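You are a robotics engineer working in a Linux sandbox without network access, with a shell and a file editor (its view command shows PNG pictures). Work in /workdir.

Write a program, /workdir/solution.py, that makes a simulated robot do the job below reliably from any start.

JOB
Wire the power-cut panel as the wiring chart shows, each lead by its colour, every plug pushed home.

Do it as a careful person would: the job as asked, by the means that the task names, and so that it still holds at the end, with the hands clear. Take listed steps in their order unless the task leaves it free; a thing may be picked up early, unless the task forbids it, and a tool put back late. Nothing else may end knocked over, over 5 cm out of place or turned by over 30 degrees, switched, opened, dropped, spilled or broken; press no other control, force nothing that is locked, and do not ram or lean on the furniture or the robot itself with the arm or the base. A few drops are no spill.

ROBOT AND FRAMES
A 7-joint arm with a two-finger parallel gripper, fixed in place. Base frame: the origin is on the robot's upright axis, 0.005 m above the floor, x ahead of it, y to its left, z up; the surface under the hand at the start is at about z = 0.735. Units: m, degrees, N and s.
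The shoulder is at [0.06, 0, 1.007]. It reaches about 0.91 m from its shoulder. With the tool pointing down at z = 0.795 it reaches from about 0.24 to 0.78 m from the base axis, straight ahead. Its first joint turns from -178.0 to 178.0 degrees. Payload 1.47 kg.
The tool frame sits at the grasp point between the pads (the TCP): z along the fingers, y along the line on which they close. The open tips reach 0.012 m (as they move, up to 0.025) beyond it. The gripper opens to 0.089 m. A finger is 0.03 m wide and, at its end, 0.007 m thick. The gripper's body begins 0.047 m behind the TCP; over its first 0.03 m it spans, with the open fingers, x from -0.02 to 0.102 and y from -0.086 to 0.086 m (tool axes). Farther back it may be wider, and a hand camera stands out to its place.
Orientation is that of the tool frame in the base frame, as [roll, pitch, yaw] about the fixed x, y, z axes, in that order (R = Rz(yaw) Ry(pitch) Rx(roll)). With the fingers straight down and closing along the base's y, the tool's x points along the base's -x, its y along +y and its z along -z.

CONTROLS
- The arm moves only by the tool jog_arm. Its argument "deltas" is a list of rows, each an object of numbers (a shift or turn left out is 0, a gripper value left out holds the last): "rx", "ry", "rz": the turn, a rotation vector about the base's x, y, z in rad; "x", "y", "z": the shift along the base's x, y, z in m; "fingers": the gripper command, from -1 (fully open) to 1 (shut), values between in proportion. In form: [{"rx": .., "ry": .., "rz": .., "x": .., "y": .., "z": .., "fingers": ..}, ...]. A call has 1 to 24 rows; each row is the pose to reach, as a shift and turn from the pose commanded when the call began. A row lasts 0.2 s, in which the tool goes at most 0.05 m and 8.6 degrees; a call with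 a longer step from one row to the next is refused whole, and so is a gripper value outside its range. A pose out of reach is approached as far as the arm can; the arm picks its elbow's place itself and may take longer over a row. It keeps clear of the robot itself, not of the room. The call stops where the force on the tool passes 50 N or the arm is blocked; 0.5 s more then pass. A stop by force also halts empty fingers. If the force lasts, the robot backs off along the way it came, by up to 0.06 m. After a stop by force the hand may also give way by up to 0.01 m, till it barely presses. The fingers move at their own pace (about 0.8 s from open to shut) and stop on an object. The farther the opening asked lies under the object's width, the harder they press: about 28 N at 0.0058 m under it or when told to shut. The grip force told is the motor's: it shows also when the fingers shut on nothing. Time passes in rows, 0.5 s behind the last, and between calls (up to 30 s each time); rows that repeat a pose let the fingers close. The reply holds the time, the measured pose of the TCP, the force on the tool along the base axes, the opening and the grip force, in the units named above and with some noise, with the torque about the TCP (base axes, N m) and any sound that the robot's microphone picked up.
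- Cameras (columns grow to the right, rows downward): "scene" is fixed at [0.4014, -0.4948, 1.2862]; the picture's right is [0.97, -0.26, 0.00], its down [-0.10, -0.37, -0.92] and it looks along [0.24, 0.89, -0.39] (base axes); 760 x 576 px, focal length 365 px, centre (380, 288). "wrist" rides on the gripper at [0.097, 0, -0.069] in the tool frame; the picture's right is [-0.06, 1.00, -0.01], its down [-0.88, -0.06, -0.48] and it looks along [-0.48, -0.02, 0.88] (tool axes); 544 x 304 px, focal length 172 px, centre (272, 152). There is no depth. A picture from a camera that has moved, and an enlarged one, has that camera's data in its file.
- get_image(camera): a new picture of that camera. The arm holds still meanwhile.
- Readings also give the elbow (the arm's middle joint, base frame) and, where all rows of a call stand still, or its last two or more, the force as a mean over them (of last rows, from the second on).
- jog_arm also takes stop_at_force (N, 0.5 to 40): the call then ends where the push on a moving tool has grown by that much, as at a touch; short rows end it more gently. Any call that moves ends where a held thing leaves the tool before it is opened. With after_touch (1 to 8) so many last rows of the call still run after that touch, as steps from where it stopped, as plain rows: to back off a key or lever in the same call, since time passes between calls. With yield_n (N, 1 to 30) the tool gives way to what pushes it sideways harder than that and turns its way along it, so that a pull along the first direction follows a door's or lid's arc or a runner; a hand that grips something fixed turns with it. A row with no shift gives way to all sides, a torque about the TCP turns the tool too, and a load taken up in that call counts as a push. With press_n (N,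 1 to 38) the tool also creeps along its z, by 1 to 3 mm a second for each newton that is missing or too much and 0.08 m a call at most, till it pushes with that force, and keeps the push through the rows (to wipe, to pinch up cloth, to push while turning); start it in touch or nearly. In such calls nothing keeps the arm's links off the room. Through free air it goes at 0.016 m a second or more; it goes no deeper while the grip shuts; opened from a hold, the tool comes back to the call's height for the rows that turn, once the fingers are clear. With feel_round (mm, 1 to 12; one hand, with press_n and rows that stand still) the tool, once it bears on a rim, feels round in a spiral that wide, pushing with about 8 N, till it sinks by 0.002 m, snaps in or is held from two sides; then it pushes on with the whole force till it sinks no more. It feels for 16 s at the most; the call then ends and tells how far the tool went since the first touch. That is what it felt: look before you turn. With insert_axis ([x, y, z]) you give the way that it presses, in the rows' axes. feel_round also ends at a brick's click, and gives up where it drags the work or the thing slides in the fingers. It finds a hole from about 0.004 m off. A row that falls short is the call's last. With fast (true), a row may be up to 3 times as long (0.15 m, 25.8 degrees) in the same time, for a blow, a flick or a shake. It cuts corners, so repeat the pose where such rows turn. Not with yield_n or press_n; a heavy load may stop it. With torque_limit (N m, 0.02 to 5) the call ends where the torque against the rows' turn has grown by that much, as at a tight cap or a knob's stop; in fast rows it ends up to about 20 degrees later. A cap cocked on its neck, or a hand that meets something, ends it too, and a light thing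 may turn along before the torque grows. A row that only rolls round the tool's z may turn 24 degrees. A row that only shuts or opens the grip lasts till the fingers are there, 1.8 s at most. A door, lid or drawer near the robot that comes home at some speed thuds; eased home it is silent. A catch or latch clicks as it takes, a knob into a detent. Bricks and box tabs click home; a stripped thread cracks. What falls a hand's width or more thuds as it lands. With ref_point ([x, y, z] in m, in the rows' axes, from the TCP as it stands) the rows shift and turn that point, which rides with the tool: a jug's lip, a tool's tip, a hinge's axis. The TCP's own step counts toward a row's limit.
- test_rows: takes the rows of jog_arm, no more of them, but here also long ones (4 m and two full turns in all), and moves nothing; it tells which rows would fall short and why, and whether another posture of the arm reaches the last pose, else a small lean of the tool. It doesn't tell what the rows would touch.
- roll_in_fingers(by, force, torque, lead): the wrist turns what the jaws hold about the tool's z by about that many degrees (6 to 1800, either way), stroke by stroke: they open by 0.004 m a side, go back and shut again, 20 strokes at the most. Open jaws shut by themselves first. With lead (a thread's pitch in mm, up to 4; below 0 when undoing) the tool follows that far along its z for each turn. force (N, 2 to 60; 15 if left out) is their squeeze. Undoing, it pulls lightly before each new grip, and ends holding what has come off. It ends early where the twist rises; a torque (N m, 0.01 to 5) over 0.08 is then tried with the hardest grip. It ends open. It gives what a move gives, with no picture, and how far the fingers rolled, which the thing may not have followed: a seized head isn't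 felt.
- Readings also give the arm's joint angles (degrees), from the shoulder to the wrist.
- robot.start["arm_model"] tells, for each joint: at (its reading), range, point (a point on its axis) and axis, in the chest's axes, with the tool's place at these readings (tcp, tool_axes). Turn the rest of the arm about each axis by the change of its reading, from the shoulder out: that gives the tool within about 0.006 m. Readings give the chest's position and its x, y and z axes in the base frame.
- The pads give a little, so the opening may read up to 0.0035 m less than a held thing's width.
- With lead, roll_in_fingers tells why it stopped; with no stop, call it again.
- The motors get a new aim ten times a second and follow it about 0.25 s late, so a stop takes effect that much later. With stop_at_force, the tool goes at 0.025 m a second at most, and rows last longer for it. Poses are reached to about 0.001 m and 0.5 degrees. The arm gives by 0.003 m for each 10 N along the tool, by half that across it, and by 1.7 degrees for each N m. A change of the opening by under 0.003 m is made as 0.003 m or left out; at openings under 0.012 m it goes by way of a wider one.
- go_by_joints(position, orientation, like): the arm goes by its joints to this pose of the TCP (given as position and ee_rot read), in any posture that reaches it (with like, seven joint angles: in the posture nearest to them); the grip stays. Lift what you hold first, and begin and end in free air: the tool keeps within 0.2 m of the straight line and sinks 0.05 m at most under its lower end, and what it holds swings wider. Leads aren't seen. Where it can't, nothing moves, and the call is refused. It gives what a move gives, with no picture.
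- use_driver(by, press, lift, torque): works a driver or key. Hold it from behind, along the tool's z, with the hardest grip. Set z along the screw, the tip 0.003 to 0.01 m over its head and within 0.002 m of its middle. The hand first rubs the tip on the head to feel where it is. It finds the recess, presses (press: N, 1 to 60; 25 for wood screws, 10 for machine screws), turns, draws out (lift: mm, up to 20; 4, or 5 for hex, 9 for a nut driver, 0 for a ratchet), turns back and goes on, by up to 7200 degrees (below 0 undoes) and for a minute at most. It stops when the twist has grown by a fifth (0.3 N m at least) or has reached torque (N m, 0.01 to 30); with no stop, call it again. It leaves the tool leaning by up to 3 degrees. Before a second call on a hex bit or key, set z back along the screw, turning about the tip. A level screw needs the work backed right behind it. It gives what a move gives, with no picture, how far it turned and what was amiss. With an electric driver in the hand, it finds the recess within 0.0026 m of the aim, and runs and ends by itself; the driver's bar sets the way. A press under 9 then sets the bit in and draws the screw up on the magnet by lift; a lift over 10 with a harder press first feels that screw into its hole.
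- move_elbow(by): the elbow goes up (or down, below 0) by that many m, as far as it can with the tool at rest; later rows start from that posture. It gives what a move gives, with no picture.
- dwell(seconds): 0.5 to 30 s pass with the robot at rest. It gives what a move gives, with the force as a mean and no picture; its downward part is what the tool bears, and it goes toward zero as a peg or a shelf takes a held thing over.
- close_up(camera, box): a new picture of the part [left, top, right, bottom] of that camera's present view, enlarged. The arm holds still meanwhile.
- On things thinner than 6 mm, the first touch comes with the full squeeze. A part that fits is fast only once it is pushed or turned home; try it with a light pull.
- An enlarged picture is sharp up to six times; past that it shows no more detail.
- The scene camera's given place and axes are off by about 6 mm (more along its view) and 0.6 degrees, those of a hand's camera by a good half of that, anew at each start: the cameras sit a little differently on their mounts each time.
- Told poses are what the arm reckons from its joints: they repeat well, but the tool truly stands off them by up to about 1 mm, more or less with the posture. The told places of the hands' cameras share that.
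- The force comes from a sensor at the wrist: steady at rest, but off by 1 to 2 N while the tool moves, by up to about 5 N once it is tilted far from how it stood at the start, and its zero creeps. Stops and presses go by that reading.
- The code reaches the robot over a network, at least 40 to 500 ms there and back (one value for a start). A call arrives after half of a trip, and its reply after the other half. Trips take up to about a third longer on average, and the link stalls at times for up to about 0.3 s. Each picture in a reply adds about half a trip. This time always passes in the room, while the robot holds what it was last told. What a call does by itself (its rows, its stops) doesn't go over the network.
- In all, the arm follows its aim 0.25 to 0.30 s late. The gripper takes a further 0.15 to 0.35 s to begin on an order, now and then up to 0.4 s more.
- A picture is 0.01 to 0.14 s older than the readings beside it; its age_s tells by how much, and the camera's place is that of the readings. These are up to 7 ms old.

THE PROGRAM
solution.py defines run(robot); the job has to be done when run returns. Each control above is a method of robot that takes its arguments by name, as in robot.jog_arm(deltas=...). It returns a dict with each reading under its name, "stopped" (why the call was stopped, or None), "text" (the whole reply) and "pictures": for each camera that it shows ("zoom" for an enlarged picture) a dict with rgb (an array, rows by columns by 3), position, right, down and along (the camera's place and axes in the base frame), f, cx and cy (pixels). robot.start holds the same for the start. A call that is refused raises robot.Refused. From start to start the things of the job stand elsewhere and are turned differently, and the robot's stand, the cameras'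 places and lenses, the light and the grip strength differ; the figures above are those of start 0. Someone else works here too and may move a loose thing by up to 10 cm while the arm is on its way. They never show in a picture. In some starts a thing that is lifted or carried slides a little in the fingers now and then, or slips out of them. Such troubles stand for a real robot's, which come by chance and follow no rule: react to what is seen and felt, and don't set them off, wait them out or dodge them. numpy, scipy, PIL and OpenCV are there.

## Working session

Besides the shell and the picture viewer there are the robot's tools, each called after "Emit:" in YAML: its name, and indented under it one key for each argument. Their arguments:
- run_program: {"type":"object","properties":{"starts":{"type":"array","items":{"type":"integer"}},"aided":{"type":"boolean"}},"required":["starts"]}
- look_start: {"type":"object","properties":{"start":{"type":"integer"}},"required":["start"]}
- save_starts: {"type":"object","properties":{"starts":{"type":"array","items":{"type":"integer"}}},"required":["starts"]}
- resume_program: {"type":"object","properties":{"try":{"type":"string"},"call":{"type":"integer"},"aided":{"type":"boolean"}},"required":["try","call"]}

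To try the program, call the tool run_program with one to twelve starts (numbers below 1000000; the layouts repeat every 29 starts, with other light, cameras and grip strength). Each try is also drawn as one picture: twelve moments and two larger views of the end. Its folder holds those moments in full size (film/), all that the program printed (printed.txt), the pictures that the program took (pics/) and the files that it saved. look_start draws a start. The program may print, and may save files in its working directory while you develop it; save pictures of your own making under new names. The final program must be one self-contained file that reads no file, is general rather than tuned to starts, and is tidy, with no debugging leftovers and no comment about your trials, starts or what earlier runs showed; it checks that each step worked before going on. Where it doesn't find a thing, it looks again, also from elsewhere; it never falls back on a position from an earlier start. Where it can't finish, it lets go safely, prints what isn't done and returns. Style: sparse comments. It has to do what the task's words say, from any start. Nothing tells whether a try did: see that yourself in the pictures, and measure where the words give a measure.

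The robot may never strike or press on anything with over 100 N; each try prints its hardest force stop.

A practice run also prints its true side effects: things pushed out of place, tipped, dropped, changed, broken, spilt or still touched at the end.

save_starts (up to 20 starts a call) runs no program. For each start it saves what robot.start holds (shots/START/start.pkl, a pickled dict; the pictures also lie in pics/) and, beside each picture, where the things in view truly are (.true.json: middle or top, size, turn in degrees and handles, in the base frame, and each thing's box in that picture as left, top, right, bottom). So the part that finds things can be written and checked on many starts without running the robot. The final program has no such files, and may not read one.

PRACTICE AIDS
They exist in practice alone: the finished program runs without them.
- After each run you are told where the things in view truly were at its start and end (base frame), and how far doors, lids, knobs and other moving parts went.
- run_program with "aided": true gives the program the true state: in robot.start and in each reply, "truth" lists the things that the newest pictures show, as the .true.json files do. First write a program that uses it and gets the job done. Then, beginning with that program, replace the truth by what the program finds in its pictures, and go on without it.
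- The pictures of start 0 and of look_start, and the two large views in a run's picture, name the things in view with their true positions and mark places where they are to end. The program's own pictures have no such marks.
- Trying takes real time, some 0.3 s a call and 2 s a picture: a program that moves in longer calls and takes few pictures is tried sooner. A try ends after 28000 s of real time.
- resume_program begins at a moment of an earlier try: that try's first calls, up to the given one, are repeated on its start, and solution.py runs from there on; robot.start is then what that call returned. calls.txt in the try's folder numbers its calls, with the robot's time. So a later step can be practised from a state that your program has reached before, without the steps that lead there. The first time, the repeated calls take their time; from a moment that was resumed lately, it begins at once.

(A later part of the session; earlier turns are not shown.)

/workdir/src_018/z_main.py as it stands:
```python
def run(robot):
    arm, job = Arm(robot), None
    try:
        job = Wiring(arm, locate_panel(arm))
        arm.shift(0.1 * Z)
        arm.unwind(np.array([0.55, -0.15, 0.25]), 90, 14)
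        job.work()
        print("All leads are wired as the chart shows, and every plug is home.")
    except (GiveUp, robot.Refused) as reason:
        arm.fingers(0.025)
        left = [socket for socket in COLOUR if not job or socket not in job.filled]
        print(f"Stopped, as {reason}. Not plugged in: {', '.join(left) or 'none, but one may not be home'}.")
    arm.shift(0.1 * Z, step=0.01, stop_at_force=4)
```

```bash
cd /workdir && cat src/f_job.py src/z_main.py src/z_dev.py
```

```text
# ---------------------------------------------------------------- the job

CARRY_HEIGHT = 0.085
HOVER = 0.13
SEARCH = 2.2 * MM * np.array([(0, 0), (0, -1), (0, 1), (0, -2), (1, -0.5), (-1, -0.5), (0, 2)])


class Wiring:
    def __init__(self, arm, sockets):
        self.arm, self.sockets = arm, sockets
        self.filled, self.layout = set(), None
        self.attempts = dict.fromkeys(COLOUR, 0)
        self.tried = {socket: [] for socket in COLOUR}

    # ---- looking

    def survey(self, offset=0.0):
        arm, views = self.arm, []
        for x in (0.06 + offset, 0.29 + offset, 0.54 + offset, 0.70)[::1 if arm.pos[0] < 0.35 else -1]:
            arm.camera_to(np.array([x, -0.11, 0.39]), 90, 14)
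            views.append(arm.look(np.array([x, -0.11, 0]), arm.zoom_for(0.57, 0.39)))
        self.layout = Layout(arm, self.sockets, self.filled, views)

    def look_closer(self, spot):
        arm = self.arm
        arm.camera_to(spot * [1, 1, 0] + 0.23 * Z, 90, 18)
        return TableMap([arm.look(spot, arm.zoom_for(0.28, 0.23))], spot - 0.08, spot + 0.08)

    def inspect(self, socket):
        """How far the socket's plug is from home; None if it isn't in the socket."""
        arm, place = self.arm, self.sockets[socket]
        arm.camera_to(place + [0, -0.04, 0.2], 90, 24)
        return plug_gap(arm.look(place - BODY * Y, 4), socket, place)

    def touch_table(self):
        """Sets the frame's height by touch, and with it the camera's place along the hand."""
        arm, table = self.arm, self.layout.table
        room = ndimage.distance_transform_edt((table.others(None) < 0.3) & on_table(table.points, 0.01))
        spot = table.points.reshape(-1, 3)[(np.minimum(room, 28) - 10 * abs(table.points[..., 0] - 0.33)).argmax()]
        grip = grip_at(spot * [1, 1, 0], 90, 0, 0.013)
        arm.go_to(grip.pos + HOVER * Z, 90, 0)
        arm.move(grip.pos + 0.012 * Z, 90, 0, step=0.025, settle=2, opening=grip.opening)
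        if arm.shift(-0.02 * Z, step=0.9 * MM, stop_at_force=2):
            raise GiveUp("the table is not where it was seen")
        offset = (arm.pos[2] - grip.pos[2] - 0.2 * MM) * Z
        arm.reframe(offset)
        arm.camera_error[:3] -= offset @ arm.camera.axes
        arm.shift(0.12 * Z)

    # ---- taking and letting go

    def close_on(self, grip):
        arm = self.arm
        arm.move(grip.pos, *grip[1:4], step=3 * MM, stop_at_force=5)
        if arm.pos[2] > grip.pos[2] + 4 * MM:
            return False
        arm.fingers(0)
        return arm.opening > 1.5 * MM

    def take(self, grip):
        """Comes down into a grip and shuts the fingers; tells whether they hold something."""
        arm = self.arm
        arm.go_to(grip.pos + HOVER * Z, *grip[1:4])
        above = arm.move(grip.pos + 0.045 * Z, *grip[1:4], step=0.025, settle=2, opening=grip.opening)
        return above and self.close_on(grip)

    def take_narrowly(self, grip, width):
        """Takes a plug anew, coming down so close along its sides that no cord is caught with it."""
        arm = self.arm
        arm.fingers(RELEASE)
        arm.shift(0.02 * Z, step=0.01)
        arm.fingers(width + 3 * MM)
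        return self.close_on(grip)

    def holds(self, width, leeway=0.6 * MM):
        return abs(self.arm.opening - width) < leeway

    def let_go(self):
        """Opens the fingers and rises; a cord that catches on them is given slack till it drops off."""
        arm = self.arm
        arm.fingers(RELEASE if arm.reply["grip_force"] > 5 else arm.opening)
        for turn in (0, 60, -60, 0):
            if (arm.shift(max(0.01, 0.1 - arm.pos[2]) * Z, step=0.01, stop_at_force=4)
                    and arm.shift(0.1 * Z, step=0.01, stop_at_force=4, opening=0.045)):
                return
            pull = bearing(arm.force)
            arm.shift(min(0, 0.085 - arm.pos[2]) * Z, step=0.01)
            arm.shift(0.03 * heading(pull + turn), step=0.01, stop_at_force=4, opening=0.013)
        raise GiveUp("the hand is caught in a cord")

    def put_down(self, spot, yaw, lean):
        arm = self.arm
        grip = grip_at(spot + 3 * MM * Z, yaw, lean, arm.opening)
        if arm.move(np.r_[grip.pos[:2], arm.pos[2]], yaw, lean, step=0.01, stop_at_force=6):
            arm.move(grip.pos, yaw, lean, step=4 * MM, stop_at_force=4)

    # ---- one plug

    def wire(self, socket):
        """One try at putting a plug in its socket, or at laying it where that can be done."""
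        arm, layout, kind = self.arm, self.layout, SOCKETS[socket][0]
        plug = layout.loose[socket]
        close = self.look_closer(plug.pos)
        seen = [p for p in layout.loose_plugs(close, plug.colour) if np.linalg.norm(p.pos - plug.pos) < 0.025]
        if not seen:
            if not plug.score or self.attempts[socket]:
                self.lay_clear(socket)
            return
        plug = layout.loose[socket] = seen[0]
        obstacles, height = layout.obstacles(socket), 4 * MM if close.crowded(plug) else 1.3 * MM
        free_grip = layout.plug_grip(plug, socket, np.vstack([obstacles, layout.arches()]), height)
        grip = free_grip or layout.plug_grip(plug, socket, obstacles, height)
        if grip is None:
            self.lay_clear(socket)
            return
        repeats = sum(np.linalg.norm(grip.pos - pos) < 8 * MM for pos in self.tried[socket])
        trouble = 1.5 * (free_grip is None) + 2 * repeats + 4 * max(close.covered(plug), layout.pinned(socket))
        if trouble > 0.5 and self.lay_clear(socket, trouble - 0.5 * max(0, self.attempts[socket] - 2)):
            return
        self.tried[socket].append(grip.pos)
        taken = self.take(grip)
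        if taken and arm.opening > kind.width and not self.holds(kind.width):
            taken = self.take_narrowly(grip, kind.width)
        if taken and self.holds(kind.width, 1.2 * MM if repeats else 0.6 * MM):
            self.plug_in(socket, (plug.pos + kind.height / 2 * Z - arm.pos) @ arm.axes * [1, 0, 1], grip.lean)
        elif taken and self.holds(kind.height):
            self.roll_over(socket, grip)
        else:
            self.let_go()

    def lay_clear(self, socket, worth=np.inf):
        """Moves the plug, or its cord, to a better place if that costs no more than it is worth."""
        arm = self.arm
        cost, grip, there, _ = self.layout.best_clearing(socket, self.tried[socket])
        if cost >= worth:
            return False
        self.tried[socket].append(grip.pos)
        if self.take(grip) and arm.shift(0.02 * Z, step=0.01, stop_at_force=8):
            arm.move(there.pos + 0.02 * Z, *there[1:4], step=0.01, stop_at_force=6)
            arm.shift(-0.017 * Z, step=4 * MM, stop_at_force=4)
        self.let_go()
        return True

    def roll_over(self, socket, grip):
        self.let_go()

    def plug_in(self, socket, held, lean):
        """Carries the plug, whose middle lies at held in the hand, to its socket and pushes it home."""
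        arm, kind = self.arm, SOCKETS[socket][0]
        mouth = self.sockets[socket] - (BODY / 2 + kind.tip) * Y - hand_axes(90, lean) @ held
        before = np.array([mouth[0], mouth[1] - 0.02, CARRY_HEIGHT])
        carried = (arm.shift((CARRY_HEIGHT - arm.pos[2]) * Z, step=0.01, stop_at_force=8)
                   and arm.move(arm.pos + (before - arm.pos) * [0.4, 0.2, 1], 90, lean, step=0.02, stop_at_force=8)
                   and arm.move(before, 90, lean, step=0.02, stop_at_force=8))
        outcome = "missed" if carried else "caught"
        for aside, up in SEARCH:
            if outcome == "missed" and arm.opening > kind.width - MM:
                arm.move(mouth + [aside, -8 * MM, up], 90, lean, step=0.01, settle=1)
                arm.move(mouth + [aside, -3 * MM, up], 90, lean, settle=2)
                outcome = self.press(socket, mouth, lean, 8 * MM)
        if outcome == "home":
            self.filled.add(socket)
        elif arm.opening > 5 * MM:
            if carried and arm.shift(-0.04 * Y, step=3 * MM):
                arm.move(before, 90, lean)
                self.put_down(np.array([before[0], -0.1, 0]), 90, lean)
            elif not carried:
                self.put_down(np.array([arm.pos[0], min(arm.pos[1], -0.08), 0]), *arm.angles[:2])
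        self.let_go()
        if carried and outcome != "home":
            self.make_sure(socket, False)

    def press(self, socket, mouth, lean, first_step):
        """Pushes the held plug on, giving way sideways and in pitch. Ends unloaded: home, missed or stuck."""
        arm, kind = self.arm, SOCKETS[socket][0]
        free_force, free_torque = arm.force, arm.torque
        aim, aim_lean = arm.pos, arm.angles[1]
        step, tilt, outcome = first_step * Y, 0.0, "stuck"
        for _ in range(20):
            row = np.r_[step, np.radians(tilt), 0, 0]
            ran = arm.jog([row * part for part in (0.3, 0.6, 1, 1, 1)])
            aim, aim_lean = aim + step, aim_lean + tilt
            load, depth, lever = arm.force - free_force, arm.pos[1] - mouth[1], self.sockets[socket] - arm.pos
            couple = (arm.torque - free_torque - np.cross(lever, load))[0]
            self.trace(load, arm.pos - mouth, couple)
            if arm.heard("snap"):
                outcome = "home"
            elif -load[1] > 14 and depth < 1.8 * MM:
                outcome = "missed"
            if not ran:
                return outcome
            if outcome != "stuck" or -load[1] > 40 or depth > kind.tip + 4 * MM:
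                break
            give = np.clip(20 * (couple - np.clip(couple, -0.05, 0.05)), -1.5, 1.5)
            lean += give
            tilt = lean - arm.angles[1]
            step = 2.5 * MM * Y + 0.15 * MM * load * [1, 0, 1] - np.cross(np.radians(tilt) * X, lever)
        row = np.r_[arm.pos - aim, np.radians(arm.angles[1] - aim_lean), 0, 0]
        arm.jog([row * part for part in (0.25, 0.5, 0.75, 1, 1)])
        return outcome

    def make_sure(self, socket, snapped):
        """Looks at a socket, and presses its plug once more unless it snapped in and still sits flush."""
        arm, kind, gap = self.arm, SOCKETS[socket][0], self.inspect(socket)
        if snapped and (not arm.popped if gap is None else gap < 2.5 * MM):
            return True
        if gap is None:
            self.filled.discard(socket)
            return False
        self.filled.add(socket)
        plug = self.layout.seat(socket)._replace(width=kind.width)
        grip = self.layout.plug_grip(plug, socket, PANEL, self.sockets[socket][2] - kind.height / 2)
        if grip:
            if self.take(grip._replace(pos=grip.pos - (max(gap, 0) + 2 * MM) * Y)):
                self.press(socket, arm.pos + (gap - kind.tip) * Y, grip.lean, 2.5 * MM)
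            self.let_go()
        return False

    def work(self):
        self.survey()
        self.touch_table()
        for _ in range(40):
            offset = 0.0
            if self.layout.loose:
                socket = min(self.layout.loose, key=lambda s: self.layout.cost(s) + 0.5 * max(0, self.attempts[s] - 2))
                grips = len(self.tried[socket])
                self.wire(socket)
                self.attempts[socket] += 1
                if len(self.tried[socket]) == grips:
                    offset = 0.04 * (-1) ** self.attempts[socket]
            if len(self.filled) == len(COLOUR) and all([self.make_sure(s, True) for s in SOCKETS if s in COLOUR]):
                return
            self.survey(offset)
        raise GiveUp("it took too many tries")


def run(robot):
    arm, job = Arm(robot), None
    try:
        job = Wiring(arm, locate_panel(arm))
        job.work()
        print("All leads are wired as the chart shows, and every plug is home.")
    except (GiveUp, robot.Refused) as reason:
        arm.fingers(0.025)
        left = [socket for socket in COLOUR if not job or socket not in job.filled]
        print(f"Stopped, as {reason}. Not plugged in: {', '.join(left) or 'none, but one may not be home'}.")
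    arm.shift(0.1 * Z, step=0.01, stop_at_force=4)


# ======== development logging
import pickle
np.set_printoptions(precision=1, suppress=True, linewidth=200)
LOG = []; DATA = {'surveys': [], 'inspect': [], 'close': []}; BRIEF = []; MAPS = []; VIEWS = []; CALLS = [0]
def log(*a):
    with open('log.txt', 'a') as f: print(*a, file=f)
def S(s): return COLOUR[s][:3] + 'LR'[CHART[COLOUR[s]].index(s)]
def P(p): return '%s%d(%.0f,%.0f,%.0f;%.2f)' % (p.colour, p.width * 1000 + .5, p.pos[0] * 1e3, p.pos[1] * 1e3, p.yaw, p.score)
def I(v, k=1000): return '[' + ' '.join('%.0f' % (x * k) for x in v) + ']'
def px(p): return np.c_[(p[:, 0] + 0.12) * 1000, -p[:, 1] * 1000 - 1].round().astype(np.int32)
def tplugs(arm, truth, colour):
    out = []
    for t in truth or []:
        if t['name'] == colour + ' plug':
            y = t['yaw'] + 90 - np.degrees(np.arctan2(arm.frame[1, 0], arm.frame[0, 0]))
            c = arm.frame.T @ (np.array(t['centre']) - arm.origin) + heading(y) * (0.048 - t['size'][2]) / 2
            out.append((c, round(wrap(y)), t['tilt'], round(1000 * np.ptp(t['foot_top_z']))))
    return out
def wrapm(cls, name, after, before=None):
    f = getattr(cls, name)
    def g(self, *a, **k):
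        if before: before(self, *a, **k)
        r = f(self, *a, **k)
        if after: after(self, r, *a, **k)
        return r
    setattr(cls, name, g)
def plan(L):
    done = frozenset(); o = []
    while len(done) < len(L.loose):
        s = min((s for s in L.loose if s not in done), key=lambda s: L.cost(s, done)); c = L.cost(s, done) - L.remaining(done | {s}); done |= {s}
        o.append(S(s) + (':%.1f' % c if c > 0.25 else ''))
    return ' '.join(o)
def _survey(s, r, *a):
    n, L = len(MAPS), s.layout
    im = np.clip(np.exp(L.table.contrast) * 140, 0, 255).astype(np.uint8)[::-1, :, ::-1].copy()
    for p in L.paths.values():
        for q in px(p): cv2.circle(im, tuple(q.tolist()), 0, (255, 255, 0), -1)
    for p in L.loose.values():
        q = np.array([p.pos + turned(p.yaw) @ [a, b, 0] for a, b in ((-.016, -.011), (-.016, .011), (.016, .011), (.034, 0), (.016, -.011))])
        cv2.polylines(im, [px(q)], True, (255, 0, 255) if p.score else (0, 255, 0), 1)
    cv2.putText(im, str(n), (4, 16), 0, 0.6, (0, 255, 255), 2)
    MAPS.append(im); flush()
    log('--- survey', n, 'call', CALLS[0], plan(L))
    log('  all', ' '.join(P(p) for p in L.loose.values()), {c: len(p) for c, p in L.paths.items()}, s.arm.reply['joint angles'])
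    DATA['surveys'].append(dict(views=VIEWS[-4:], filled=set(s.filled), sockets=s.sockets, shoulder=s.arm.shoulder, call=CALLS[0]))
wrapm(Wiring, 'survey', _survey)
wrapm(Arm, 'look', lambda s, v, *a, **k: VIEWS.append(dict(v.__dict__, rgb=v.rgb.astype(np.uint8))))
def _table(s, r):
    DATA['frame'] = dict(origin=s.arm.origin.tolist(), frame=s.arm.frame.tolist(), error=s.arm.camera_error.tolist(), sockets={k: v.tolist() for k, v in s.sockets.items()})
wrapm(Wiring, 'touch_table', _table)
wrapm(Wiring, 'look_closer', lambda s, r, spot: DATA['close'].append((len(MAPS) - 1, spot, VIEWS[-1])))
def flush(): i = (len(MAPS) - 1) // 6; cv2.imwrite('maps%d.png' % i, np.vstack(MAPS[6 * i:]))
def _wire(s, r, so):
    flush()
    BRIEF.append(str(len(s.filled)) if so in s.filled else S(so) + ''.join(MARK)); MARK.clear()
MARK = []
wrapm(Wiring, 'wire', _wire, lambda s, so: log('wire', S(so), P(s.layout.loose[so]), 'pinned %.1f' % s.layout.pinned(so) * bool(s.layout.pinned(so))))
wrapm(TableMap, 'covered', lambda s, r, p: r and log('  covered'))
def _move(s, r, so, tried):
    if r[1]:
        cv2.polylines(MAPS[-1], [px(r[3][:12])], False, (255, 255, 255), 1); a, b = px(np.array([r[1].pos, r[2].pos])); cv2.arrowedLine(MAPS[-1], tuple(a.tolist()), tuple(b.tolist()), (0, 255, 0), 1)
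        log('  clear %.1f to' % r[0], I(r[2].pos), '%.0f' % r[2].yaw, 'plug', I(r[3][0]))
    else: log('  clear: NONE')
wrapm(Layout, 'best_clearing', _move)
wrapm(Wiring, 'lay_clear', lambda s, r, so, w=0: MARK.append('~') if r else log('  not worth', w))
wrapm(Wiring, 'close_on', lambda s, r, g: (log('  take', I(g.pos), I(g[1:4], 1), r, 'dz %.1f' % (s.arm.pos[2] * 1000 - g.pos[2] * 1000), 'o %.1f' % (s.arm.opening * 1000), 'call', CALLS[0]), r or MARK.append('t')))
wrapm(Wiring, 'roll_over', lambda s, r, *a: (log('  roll_over', r), MARK.append('r')))
wrapm(Wiring, 'put_down', lambda s, r, *a: (log('  put_down'), MARK.append('p')))
PEAK = [0]
def _trace(s, load, off, couple):
    PEAK[0] = max(PEAK[0], -load[1]); log('    push', off * 1000, load, '%.2f' % couple, 'snap' in s.arm.reply['text'], '%.1f' % s.arm.angles[1])
Wiring.trace = _trace
def _press(s, r, *a): log('  press', r, '%.0f N' % PEAK[0], 'lean %.1f' % s.arm.angles[1]); PEAK[0] = 0; r == 'home' or MARK.append(r[0])
def _held(s, so, mouth, lean, first):
    arm = s.arm
    if 'truth' in arm.reply and not MARK:
        c = arm.pos + s.sockets[so] - (BODY / 2 + SOCKETS[so][0].tip) * Y - mouth
        t = tplugs(arm, arm.robot.get_image(camera='wrist').get('truth'), COLOUR[so])
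        t = min(t, key=lambda q: np.linalg.norm(q[0] - c)) if t else None
        if t and (abs(t[0] - c).max() > 2.2 * MM or abs(t[2] - 90) > 2): log('  held', (t[0] - c) * 1000, t[1:])
wrapm(Wiring, 'press', _press, _held)
def _inspect(s, r, so):
    DATA['inspect'].append((so, s.sockets[so], VIEWS[-1])); log('  inspect', S(so), r and round(r * 1000, 1))
wrapm(Wiring, 'inspect', _inspect)
def _jog(s, r, *a, **k):
    heard = [l for l in s.reply['text'].split('\n') if l.startswith('heard') and 'snap' not in l]
    why = str(s.reply['stopped']).split(';')[0].replace('the force on the tool changed by as much as was asked', 'touch%s' % k.get('stop_at_force'))
    if not r or heard: log('      !', why[11:90], *heard, I(s.pos), s.force)
    if 'left the tool' in why: MARK.append('D')
wrapm(Arm, 'jog', _jog)
wrapm(Arm, 'move', lambda s, r, pos, *a, **k: r or s.reply['stopped'] or log('      short', I(s.pos - pos), s.reply['joint angles']))
class Counted:
    def __init__(self, robot): self.r, self.start, self.Refused = robot, robot.start, robot.Refused
    def __getattr__(self, name):
        def f(**k):
            CALLS[0] += 1
            try:
                r = getattr(self.r, name)(**k)
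                q = r.get('joint angles') or [0] * 7
                if abs(q[2]) > 60 and not self.__dict__.get('odd'): log('      posture', name, CALLS[0], q)
                if q[3]: self.odd = abs(q[2]) > 60
                return r
            except self.Refused as e: log('      refused', name, str(e)[:200]); raise
        return f
_run = run
def run(robot):
    import traceback
    try: _run(Counted(robot))
    except Exception: log(traceback.format_exc()); print(traceback.format_exc()[-600:])
    pickle.dump(DATA, open('data.pkl', 'wb'))
    print(' '.join(BRIEF))
```

```bash
cd /workdir && cat ed.py e5.py mkexp.py exp_base.py t20.py lg.sh mp.py && sed -n 1,30p t18.py && ls runs | tail -30 | tr '\n' ' '; du -sh runs; df -h . | tail -1
```

```text
def sub(f,a,b):
    s=open(f).read(); assert s.count(a)==1,(f,a,s.count(a)); open(f,'w').write(s.replace(a,b))
def cut(f,a,b,new):
    s=open(f).read(); i=s.index(a); j=s.index(b,i) if b else len(s); open(f,'w').write(s[:i]+new+s[j:])
A,B,C,D,E,F,M,V=['src/%s.py'%n for n in 'a_base b_panel c_leads d_hand e_cords f_job z_main z_dev'.split()]
def _run(robot):
    arm, job = setup(robot)
    job.survey()
    for so in ('battery USB', 'phone LAN'):
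        plug, kind = job.layout.loose[so], SOCKETS[so][0]
        flats = 0
        for i in range(6):
            close = job.look_closer(plug.pos); shot(arm, plug.pos, 5)
            plug = min(close.plugs(plug.colour), key=lambda p: np.linalg.norm(p.pos - plug.pos))
            grip = grip_at(plug.pos + 7 * MM * Z, plug.yaw, 8, 0.026)
            job.take(grip); print(so, P(plug), '%.1f' % (arm.opening * 1000))
            flats += job.holds(kind.width)
            if flats == 2: break
            way = -1 if plug.yaw > 90 else 1
            rolled = grip_at(plug.pos + 1 * MM * Z, plug.yaw, 8, arm.opening + 6 * MM, way * 56)
            arm.shift(0.03 * Z)
            arm.move(rolled.pos + 0.025 * Z, *rolled[1:4], settle=1)
            arm.move(rolled.pos, *rolled[1:4], step=3 * MM, stop_at_force=4)
            arm.fingers(rolled.opening); shot(arm)
            arm.shift(0.03 * way * heading(plug.yaw - 90) + 4 * MM * Z, step=5 * MM)
            arm.move(grip.pos + 0.1 * Z, *grip[1:4])
            print(arm.reply['joint angles'])
        arm.fingers(0.024); grip = grip_at(plug.pos + 1.3 * MM * Z, plug.yaw, 8, 0.026); job.close_on(grip)
        job.plug_in(so, (plug.pos + kind.height / 2 * Z - arm.pos) @ arm.axes * [1, 0, 1], 8)
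        print(job.filled, MARK)
import pickle,sys
d=pickle.load(open(f'runs/{sys.argv[1]}/data.pkl','rb'))['frame']
open('src/z_expx.py','w').write('''
def setup(robot):
    if "wrist" not in robot.start.get("pictures", {}): robot.start["pictures"] = robot.get_image(camera="wrist")["pictures"]
    arm = Arm(robot); d = %r
    arm.origin, arm.frame, arm.camera_error = np.array(d['origin']), np.array(d['frame']), np.array(d['error'])
    return arm, Wiring(arm, {k: np.array(v) for k, v in d['sockets'].items()})
IMS = []
def shot(arm, at=None, zoom=3):
    im = arm.look(arm.pos + 0.02 * arm.axes[:, 2] if at is None else at, zoom).rgb[40:260, 162:382, ::-1].astype(np.uint8).copy(); keep(im)
def keep(im):
    cv2.putText(im, str(len(IMS)), (3, 14), 0, 0.5, (0, 255, 255)); IMS.append(im); ims = IMS + [im * 0] * (-len(IMS) %% 5)
    cv2.imwrite('v.png', np.vstack([np.hstack(ims[i:i + 5]) for i in range(0, len(ims), 5)]))
SCENE = []
def scene(arm, at, half=60):
    if not SCENE: SCENE.append(View(arm.robot.get_image(camera='scene')['pictures']['scene']).reframe(arm.origin, arm.frame))
    m = SCENE[0].project(at)
    keep(cv2.resize(np.asarray(arm.robot.close_up(camera='scene', box=np.r_[m - half, m + half].tolist())['pictures']['zoom']['rgb'])[..., ::-1].astype(np.uint8), (220, 220), interpolation=cv2.INTER_AREA))
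''' % d + open(sys.argv[2]).read())
import numpy as np, time, pickle
from scipy.spatial.transform import Rotation as Ro
Z=np.array([0,0,1.])
def tool(yaw,tilt=0,roll=0):
    return Ro.from_euler('z',yaw,degrees=True)*Ro.from_euler('x',roll,degrees=True)*Ro.from_euler('y',-tilt,degrees=True)*Ro.from_euler('x',180,degrees=True)
def hd(y): return np.array([np.cos(np.radians(y)),np.sin(np.radians(y)),0])
class A:
    def __init__(s,robot):
        s.r=robot;s.up(robot.start);s.log=[]
        w=robot.get_image(camera='wrist')['pictures']['wrist'];s.f=w['f']
        s.ct=s.R.inv().apply(np.array(w['position'])-s.p);s.cR=s.R.inv().apply([w['right'],w['down'],w['along']]).T
    def up(s,r):
        s.last=r;s.p=np.array(r['position']);s.R=Ro.from_euler('xyz',r['ee_rot'],degrees=True)
    def show(s,r):
        print(' | '.join(l for l in r['text'].split('\n') if not l.startswith(('chest','elbow','joints allow'))))
    def go(s,p,R=None,f=None,step=0.04,hold=0,**k):
        R=s.R if R is None else R
        d=np.array(p)-s.p;rv=(R*s.R.inv()).as_rotvec()
        n=min(24-hold,int(max(np.linalg.norm(d)/step,np.linalg.norm(rv)/0.13))+1)
        rows=[dict(zip(['x','y','z','rx','ry','rz'],map(float,np.r_[d,rv]*min(n,i+1)/n))) for i in range(n+hold)]
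        if f is not None:
            for r in rows:r['fingers']=f
        r=s.r.jog_arm(deltas=rows,**k);s.up(r);s.show(r)
        return r
    def home(s,p,R):
        az=np.degrees(np.arctan2(p[1],p[0]-0.06))
        r=s.r.go_by_joints(position=list(map(float,p)),orientation=list(R.as_euler('xyz',degrees=True)),like=[az,0,0,100,0,60,0]);s.up(r);s.show(r)
    def shot(s,P=None,zoom=1,tag=''):
        if P is None: r=s.r.get_image(camera='wrist');c=r['pictures']['wrist']
        else:
            q=s.cR.T@(s.R.inv().apply(P-s.p)-s.ct);u=272+s.f*q[0]/q[2];v=152+s.f*q[1]/q[2]
            w=272/zoom;h=152/zoom;u=np.clip(u,w,544-w);v=np.clip(v,h,304-h)
            r=s.r.close_up(camera='wrist',box=[float(x) for x in (u-w,v-h,u+w,v+h)]);c=r['pictures']['zoom']
        c=dict(c,tp=s.p,tR=s.R.as_matrix(),tag=tag,truth=r.get('truth'));s.log.append(c);s.rep=r;return c
    def cam(s,C,R):
        return s.go(C-R.apply(s.ct),R,hold=1)
    def dump(s): pickle.dump(s.log,open('log.pkl','wb'))
S0=np.array([0.0874,0.6678,0.7695]);U=hd(-32.3);N=hd(57.7);NY=57.7
SX=np.array([0,50,131,174,216,259,334,377,420,463,506,591,647])/1000
def brief(r,ref):
    p=np.array(r['position'])-ref;F=np.array(r.get('mean force',r['wrist_force']))
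    extra=[l for l in r['text'].split('\n') if not l.startswith(('chest','elbow','joint','t:','position','ee_rot','wrist_f','mean f','torque','opening','grip_f'))]
    print('p %.1f %.1f %.1f F %.1f %.1f %.1f o %.1f g %.0f'%(p@U*1e3,p@N*1e3,p[2]*1e3,F@U,F@N,F[2],r['opening']*1e3,r['grip_force']),extra or '')
def fw(w): return float(1-2*w/0.0888)
def pick(a,P,yaw,w,T=10,clear=0.002):
    P=np.array(P);R=tool(yaw,T);g=P-hd(yaw)*0.0075;g[2]=0.735+0.0272+clear
    a.go(g+Z*0.1,R,f=fw(w+0.012))
    a.go(g+Z*0.02,R,hold=2);a.go(g,R,step=0.005,hold=2)
    brief(a.go(g,R,f=1,hold=6),g)
    h=a.R.inv().apply(P-a.p);h[1]=0
    a.go(g+Z*0.04,R,step=0.01)
    return h
def probe(a,h,si,tip,du,dz,dyaw=0,dt=0,roll=0,T=10):
    R=tool(NY+dyaw,T+dt,roll);S=S0+U*SX[si];ax=tool(0,T).inv().apply([1,0,0])
    E=S-R.apply(h+ax*(0.014+tip))
    a.go(E-N*0.004+U*du+Z*dz,R,step=0.01,hold=1);a.go(E-N*0.003+U*du+Z*dz,R,step=0.01,hold=1);p=a.p-E
    r=a.r.jog_arm(deltas=[dict(x=N[0]*0.002*min(i+1,6),y=N[1]*0.002*min(i+1,6)) for i in range(8)]);a.up(r)
    print('du %.1f dz %.1f'%(p@U*1e3,p[2]*1e3),dyaw,dt,roll,end=' -> ');brief(r,E)
    r=a.r.jog_arm(deltas=[dict(x=-N[0]*0.005*(i+1),y=-N[1]*0.005*(i+1)) for i in range(3)]);a.up(r)
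from t18 import *
for r in '018_start3 018_start9 018_start10 018_start16 017_start12 017_start14 017_start15 015_start6'.split():
    L=layout(r,0);t1=time.time();print(r,plan(L),'%.1f'%(time.time()-t1))
ims=[]
for r,n,so in (('018_start16',8,'router LAN 2'),('018_start16',14,'router LAN 2'),('018_start16',15,'router LAN 2'),('018_start3',4,'battery 9 V'),('018_start3',5,'router POWER'),('018_start3',8,'router POWER'),('018_start3',15,'router POWER'),('018_start3',16,'router POWER'),('018_start10',4,'router WAN'),('018_start10',10,'router LAN 2'),('018_start10',12,'terminal POWER'),('015_start9',16,'router LAN 2')):
    L=layout(r,n);t=time.time();m=L.best_clearing(so,[]);im=draw(L)
    print(r,n,so,L.loose[so].score>0,'pinned %.1f'%L.pinned(so),'cost %.1f'%m[0],m[1] and (m[1].lean,m[1].roll),'%.1f'%(time.time()-t))
    if m[1]:
        cv2.polylines(im,[px(m[3])],False,(255,0,255),2);a,b=px(np.array([m[1].pos,m[2].pos]));cv2.arrowedLine(im,tuple(a.tolist()),tuple(b.tolist()),(255,255,255),1)
    x=int(np.clip(px(L.path(so))[10,0]-190,0,650));ims.append(im[:220,x:x+380])
dev.save('m1',dev.grid(ims,3))
#!/bin/bash
grep -v '^    push\|^  all' runs/$1/log.txt | sed -n "/survey ${2:-0} /,/survey ${3:-99} /p" | cut -c1-150
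import sys,cv2,numpy as np
# usage: mp.py run x0 x1 n n n
r=sys.argv[1];x0,x1=int(sys.argv[2])+120,int(sys.argv[3])+120
ims=[]
for n in map(int,sys.argv[4:]):
    im=cv2.imread(f'runs/{r}/maps{n//6}.png');h=250
    im=im[(n%6)*h:(n%6+1)*h,x0:x1].copy();cv2.putText(im,str(n),(4,240),0,0.6,(0,255,255),2);ims.append(im)
k=max(1,min(len(ims),1100//(x1-x0)))
while len(ims)%k: ims.append(ims[0]*0)
cv2.imwrite('pics/m1.png',np.vstack([np.hstack(ims[i:i+k]) for i in range(0,len(ims),k)]))
import dev,pickle,glob,time,sys,types
from lib import *
def layout(run,n):
    s=pickle.load(open(f'runs/{run}/data.pkl','rb'))['surveys'][n]
    return Layout(types.SimpleNamespace(shoulder=s['shoulder']),s['sockets'],s['filled'],[dev.mkview(v) for v in s['views']])
def short(s): return COLOUR[s][:3]+'LR'[CHART[COLOUR[s]].index(s)]
def plan(L):
    done=frozenset();o=[]
    while len(done)<len(L.loose):
        s=min((s for s in L.loose if s not in done),key=lambda s:L.cost(s,done));c=L.cost(s,done)-L.remaining(done|{s});done|={s}
        o.append(short(s)+(':%.1f'%c if c>0.25 else ''))
    return ' '.join(o)
def px(p): return np.c_[(p[:,0]+0.12)*1000,-p[:,1]*1000-1].round().astype(np.int32)
def draw(L):
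    im=np.clip(np.exp(L.table.contrast)*140,0,255).astype(np.uint8)[::-1].copy()
    for p in L.paths.values(): cv2.polylines(im,[px(p)],False,(0,255,255),1)
    return im
if __name__=='__main__':
    for k in range(2,10):
        t=time.time();L=layout('015_start%d'%k,0);t1=time.time();print(k,plan(L),'%.1f %.1f'%(t1-t,time.time()-t1))
    ims=[]
    for k,n,so in ((9,15,'router LAN 2'),(9,16,'router LAN 2'),(9,14,'router LAN 2'),(3,2,'terminal POWER'),(3,15,'battery LIGHT'),(6,7,'terminal POWER'),(8,12,'battery LIGHT'),(3,8,'battery USB'),(3,24,'router WAN'),(6,0,'router POWER'),(6,17,'terminal POWER'),(3,19,'battery 9 V')):
        L=layout('015_start%d'%k,n);t=time.time();m=L.clearing_move(so,[]);im=draw(L)
        print(k,n,so,L.loose[so].score>0,'pinned',L.pinned(so),m and (m[0].lean,m[0].roll),'%.1f'%(time.time()-t))
        if m:
            cv2.polylines(im,[px(m[2])],False,(255,0,255),2);a,b=px(np.array([m[0].pos,m[1].pos]));cv2.arrowedLine(im,tuple(a.tolist()),tuple(b.tolist()),(255,255,255),1)
        x=int(np.clip(px(L.path(so))[6,0]-190,0,650));ims.append(im[:220,x:x+380])
    dev.save('m1',dev.grid(ims,3))
015_start6 015_start7 015_start8 015_start9 016_start3 017_start12 017_start14 017_start15 017_start16 018_start10 018_start12 018_start14 018_start15 018_start16 018_start3 018_start6 018_start9 019_start10 020_start10 020_start11 020_start12 020_start13 020_start14 020_start15 020_start16 020_start17 020_start3 020_start6 021_start13 022_start3 2.8G	runs
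/dev/vda        252G  4.4G   77G   6% /
```

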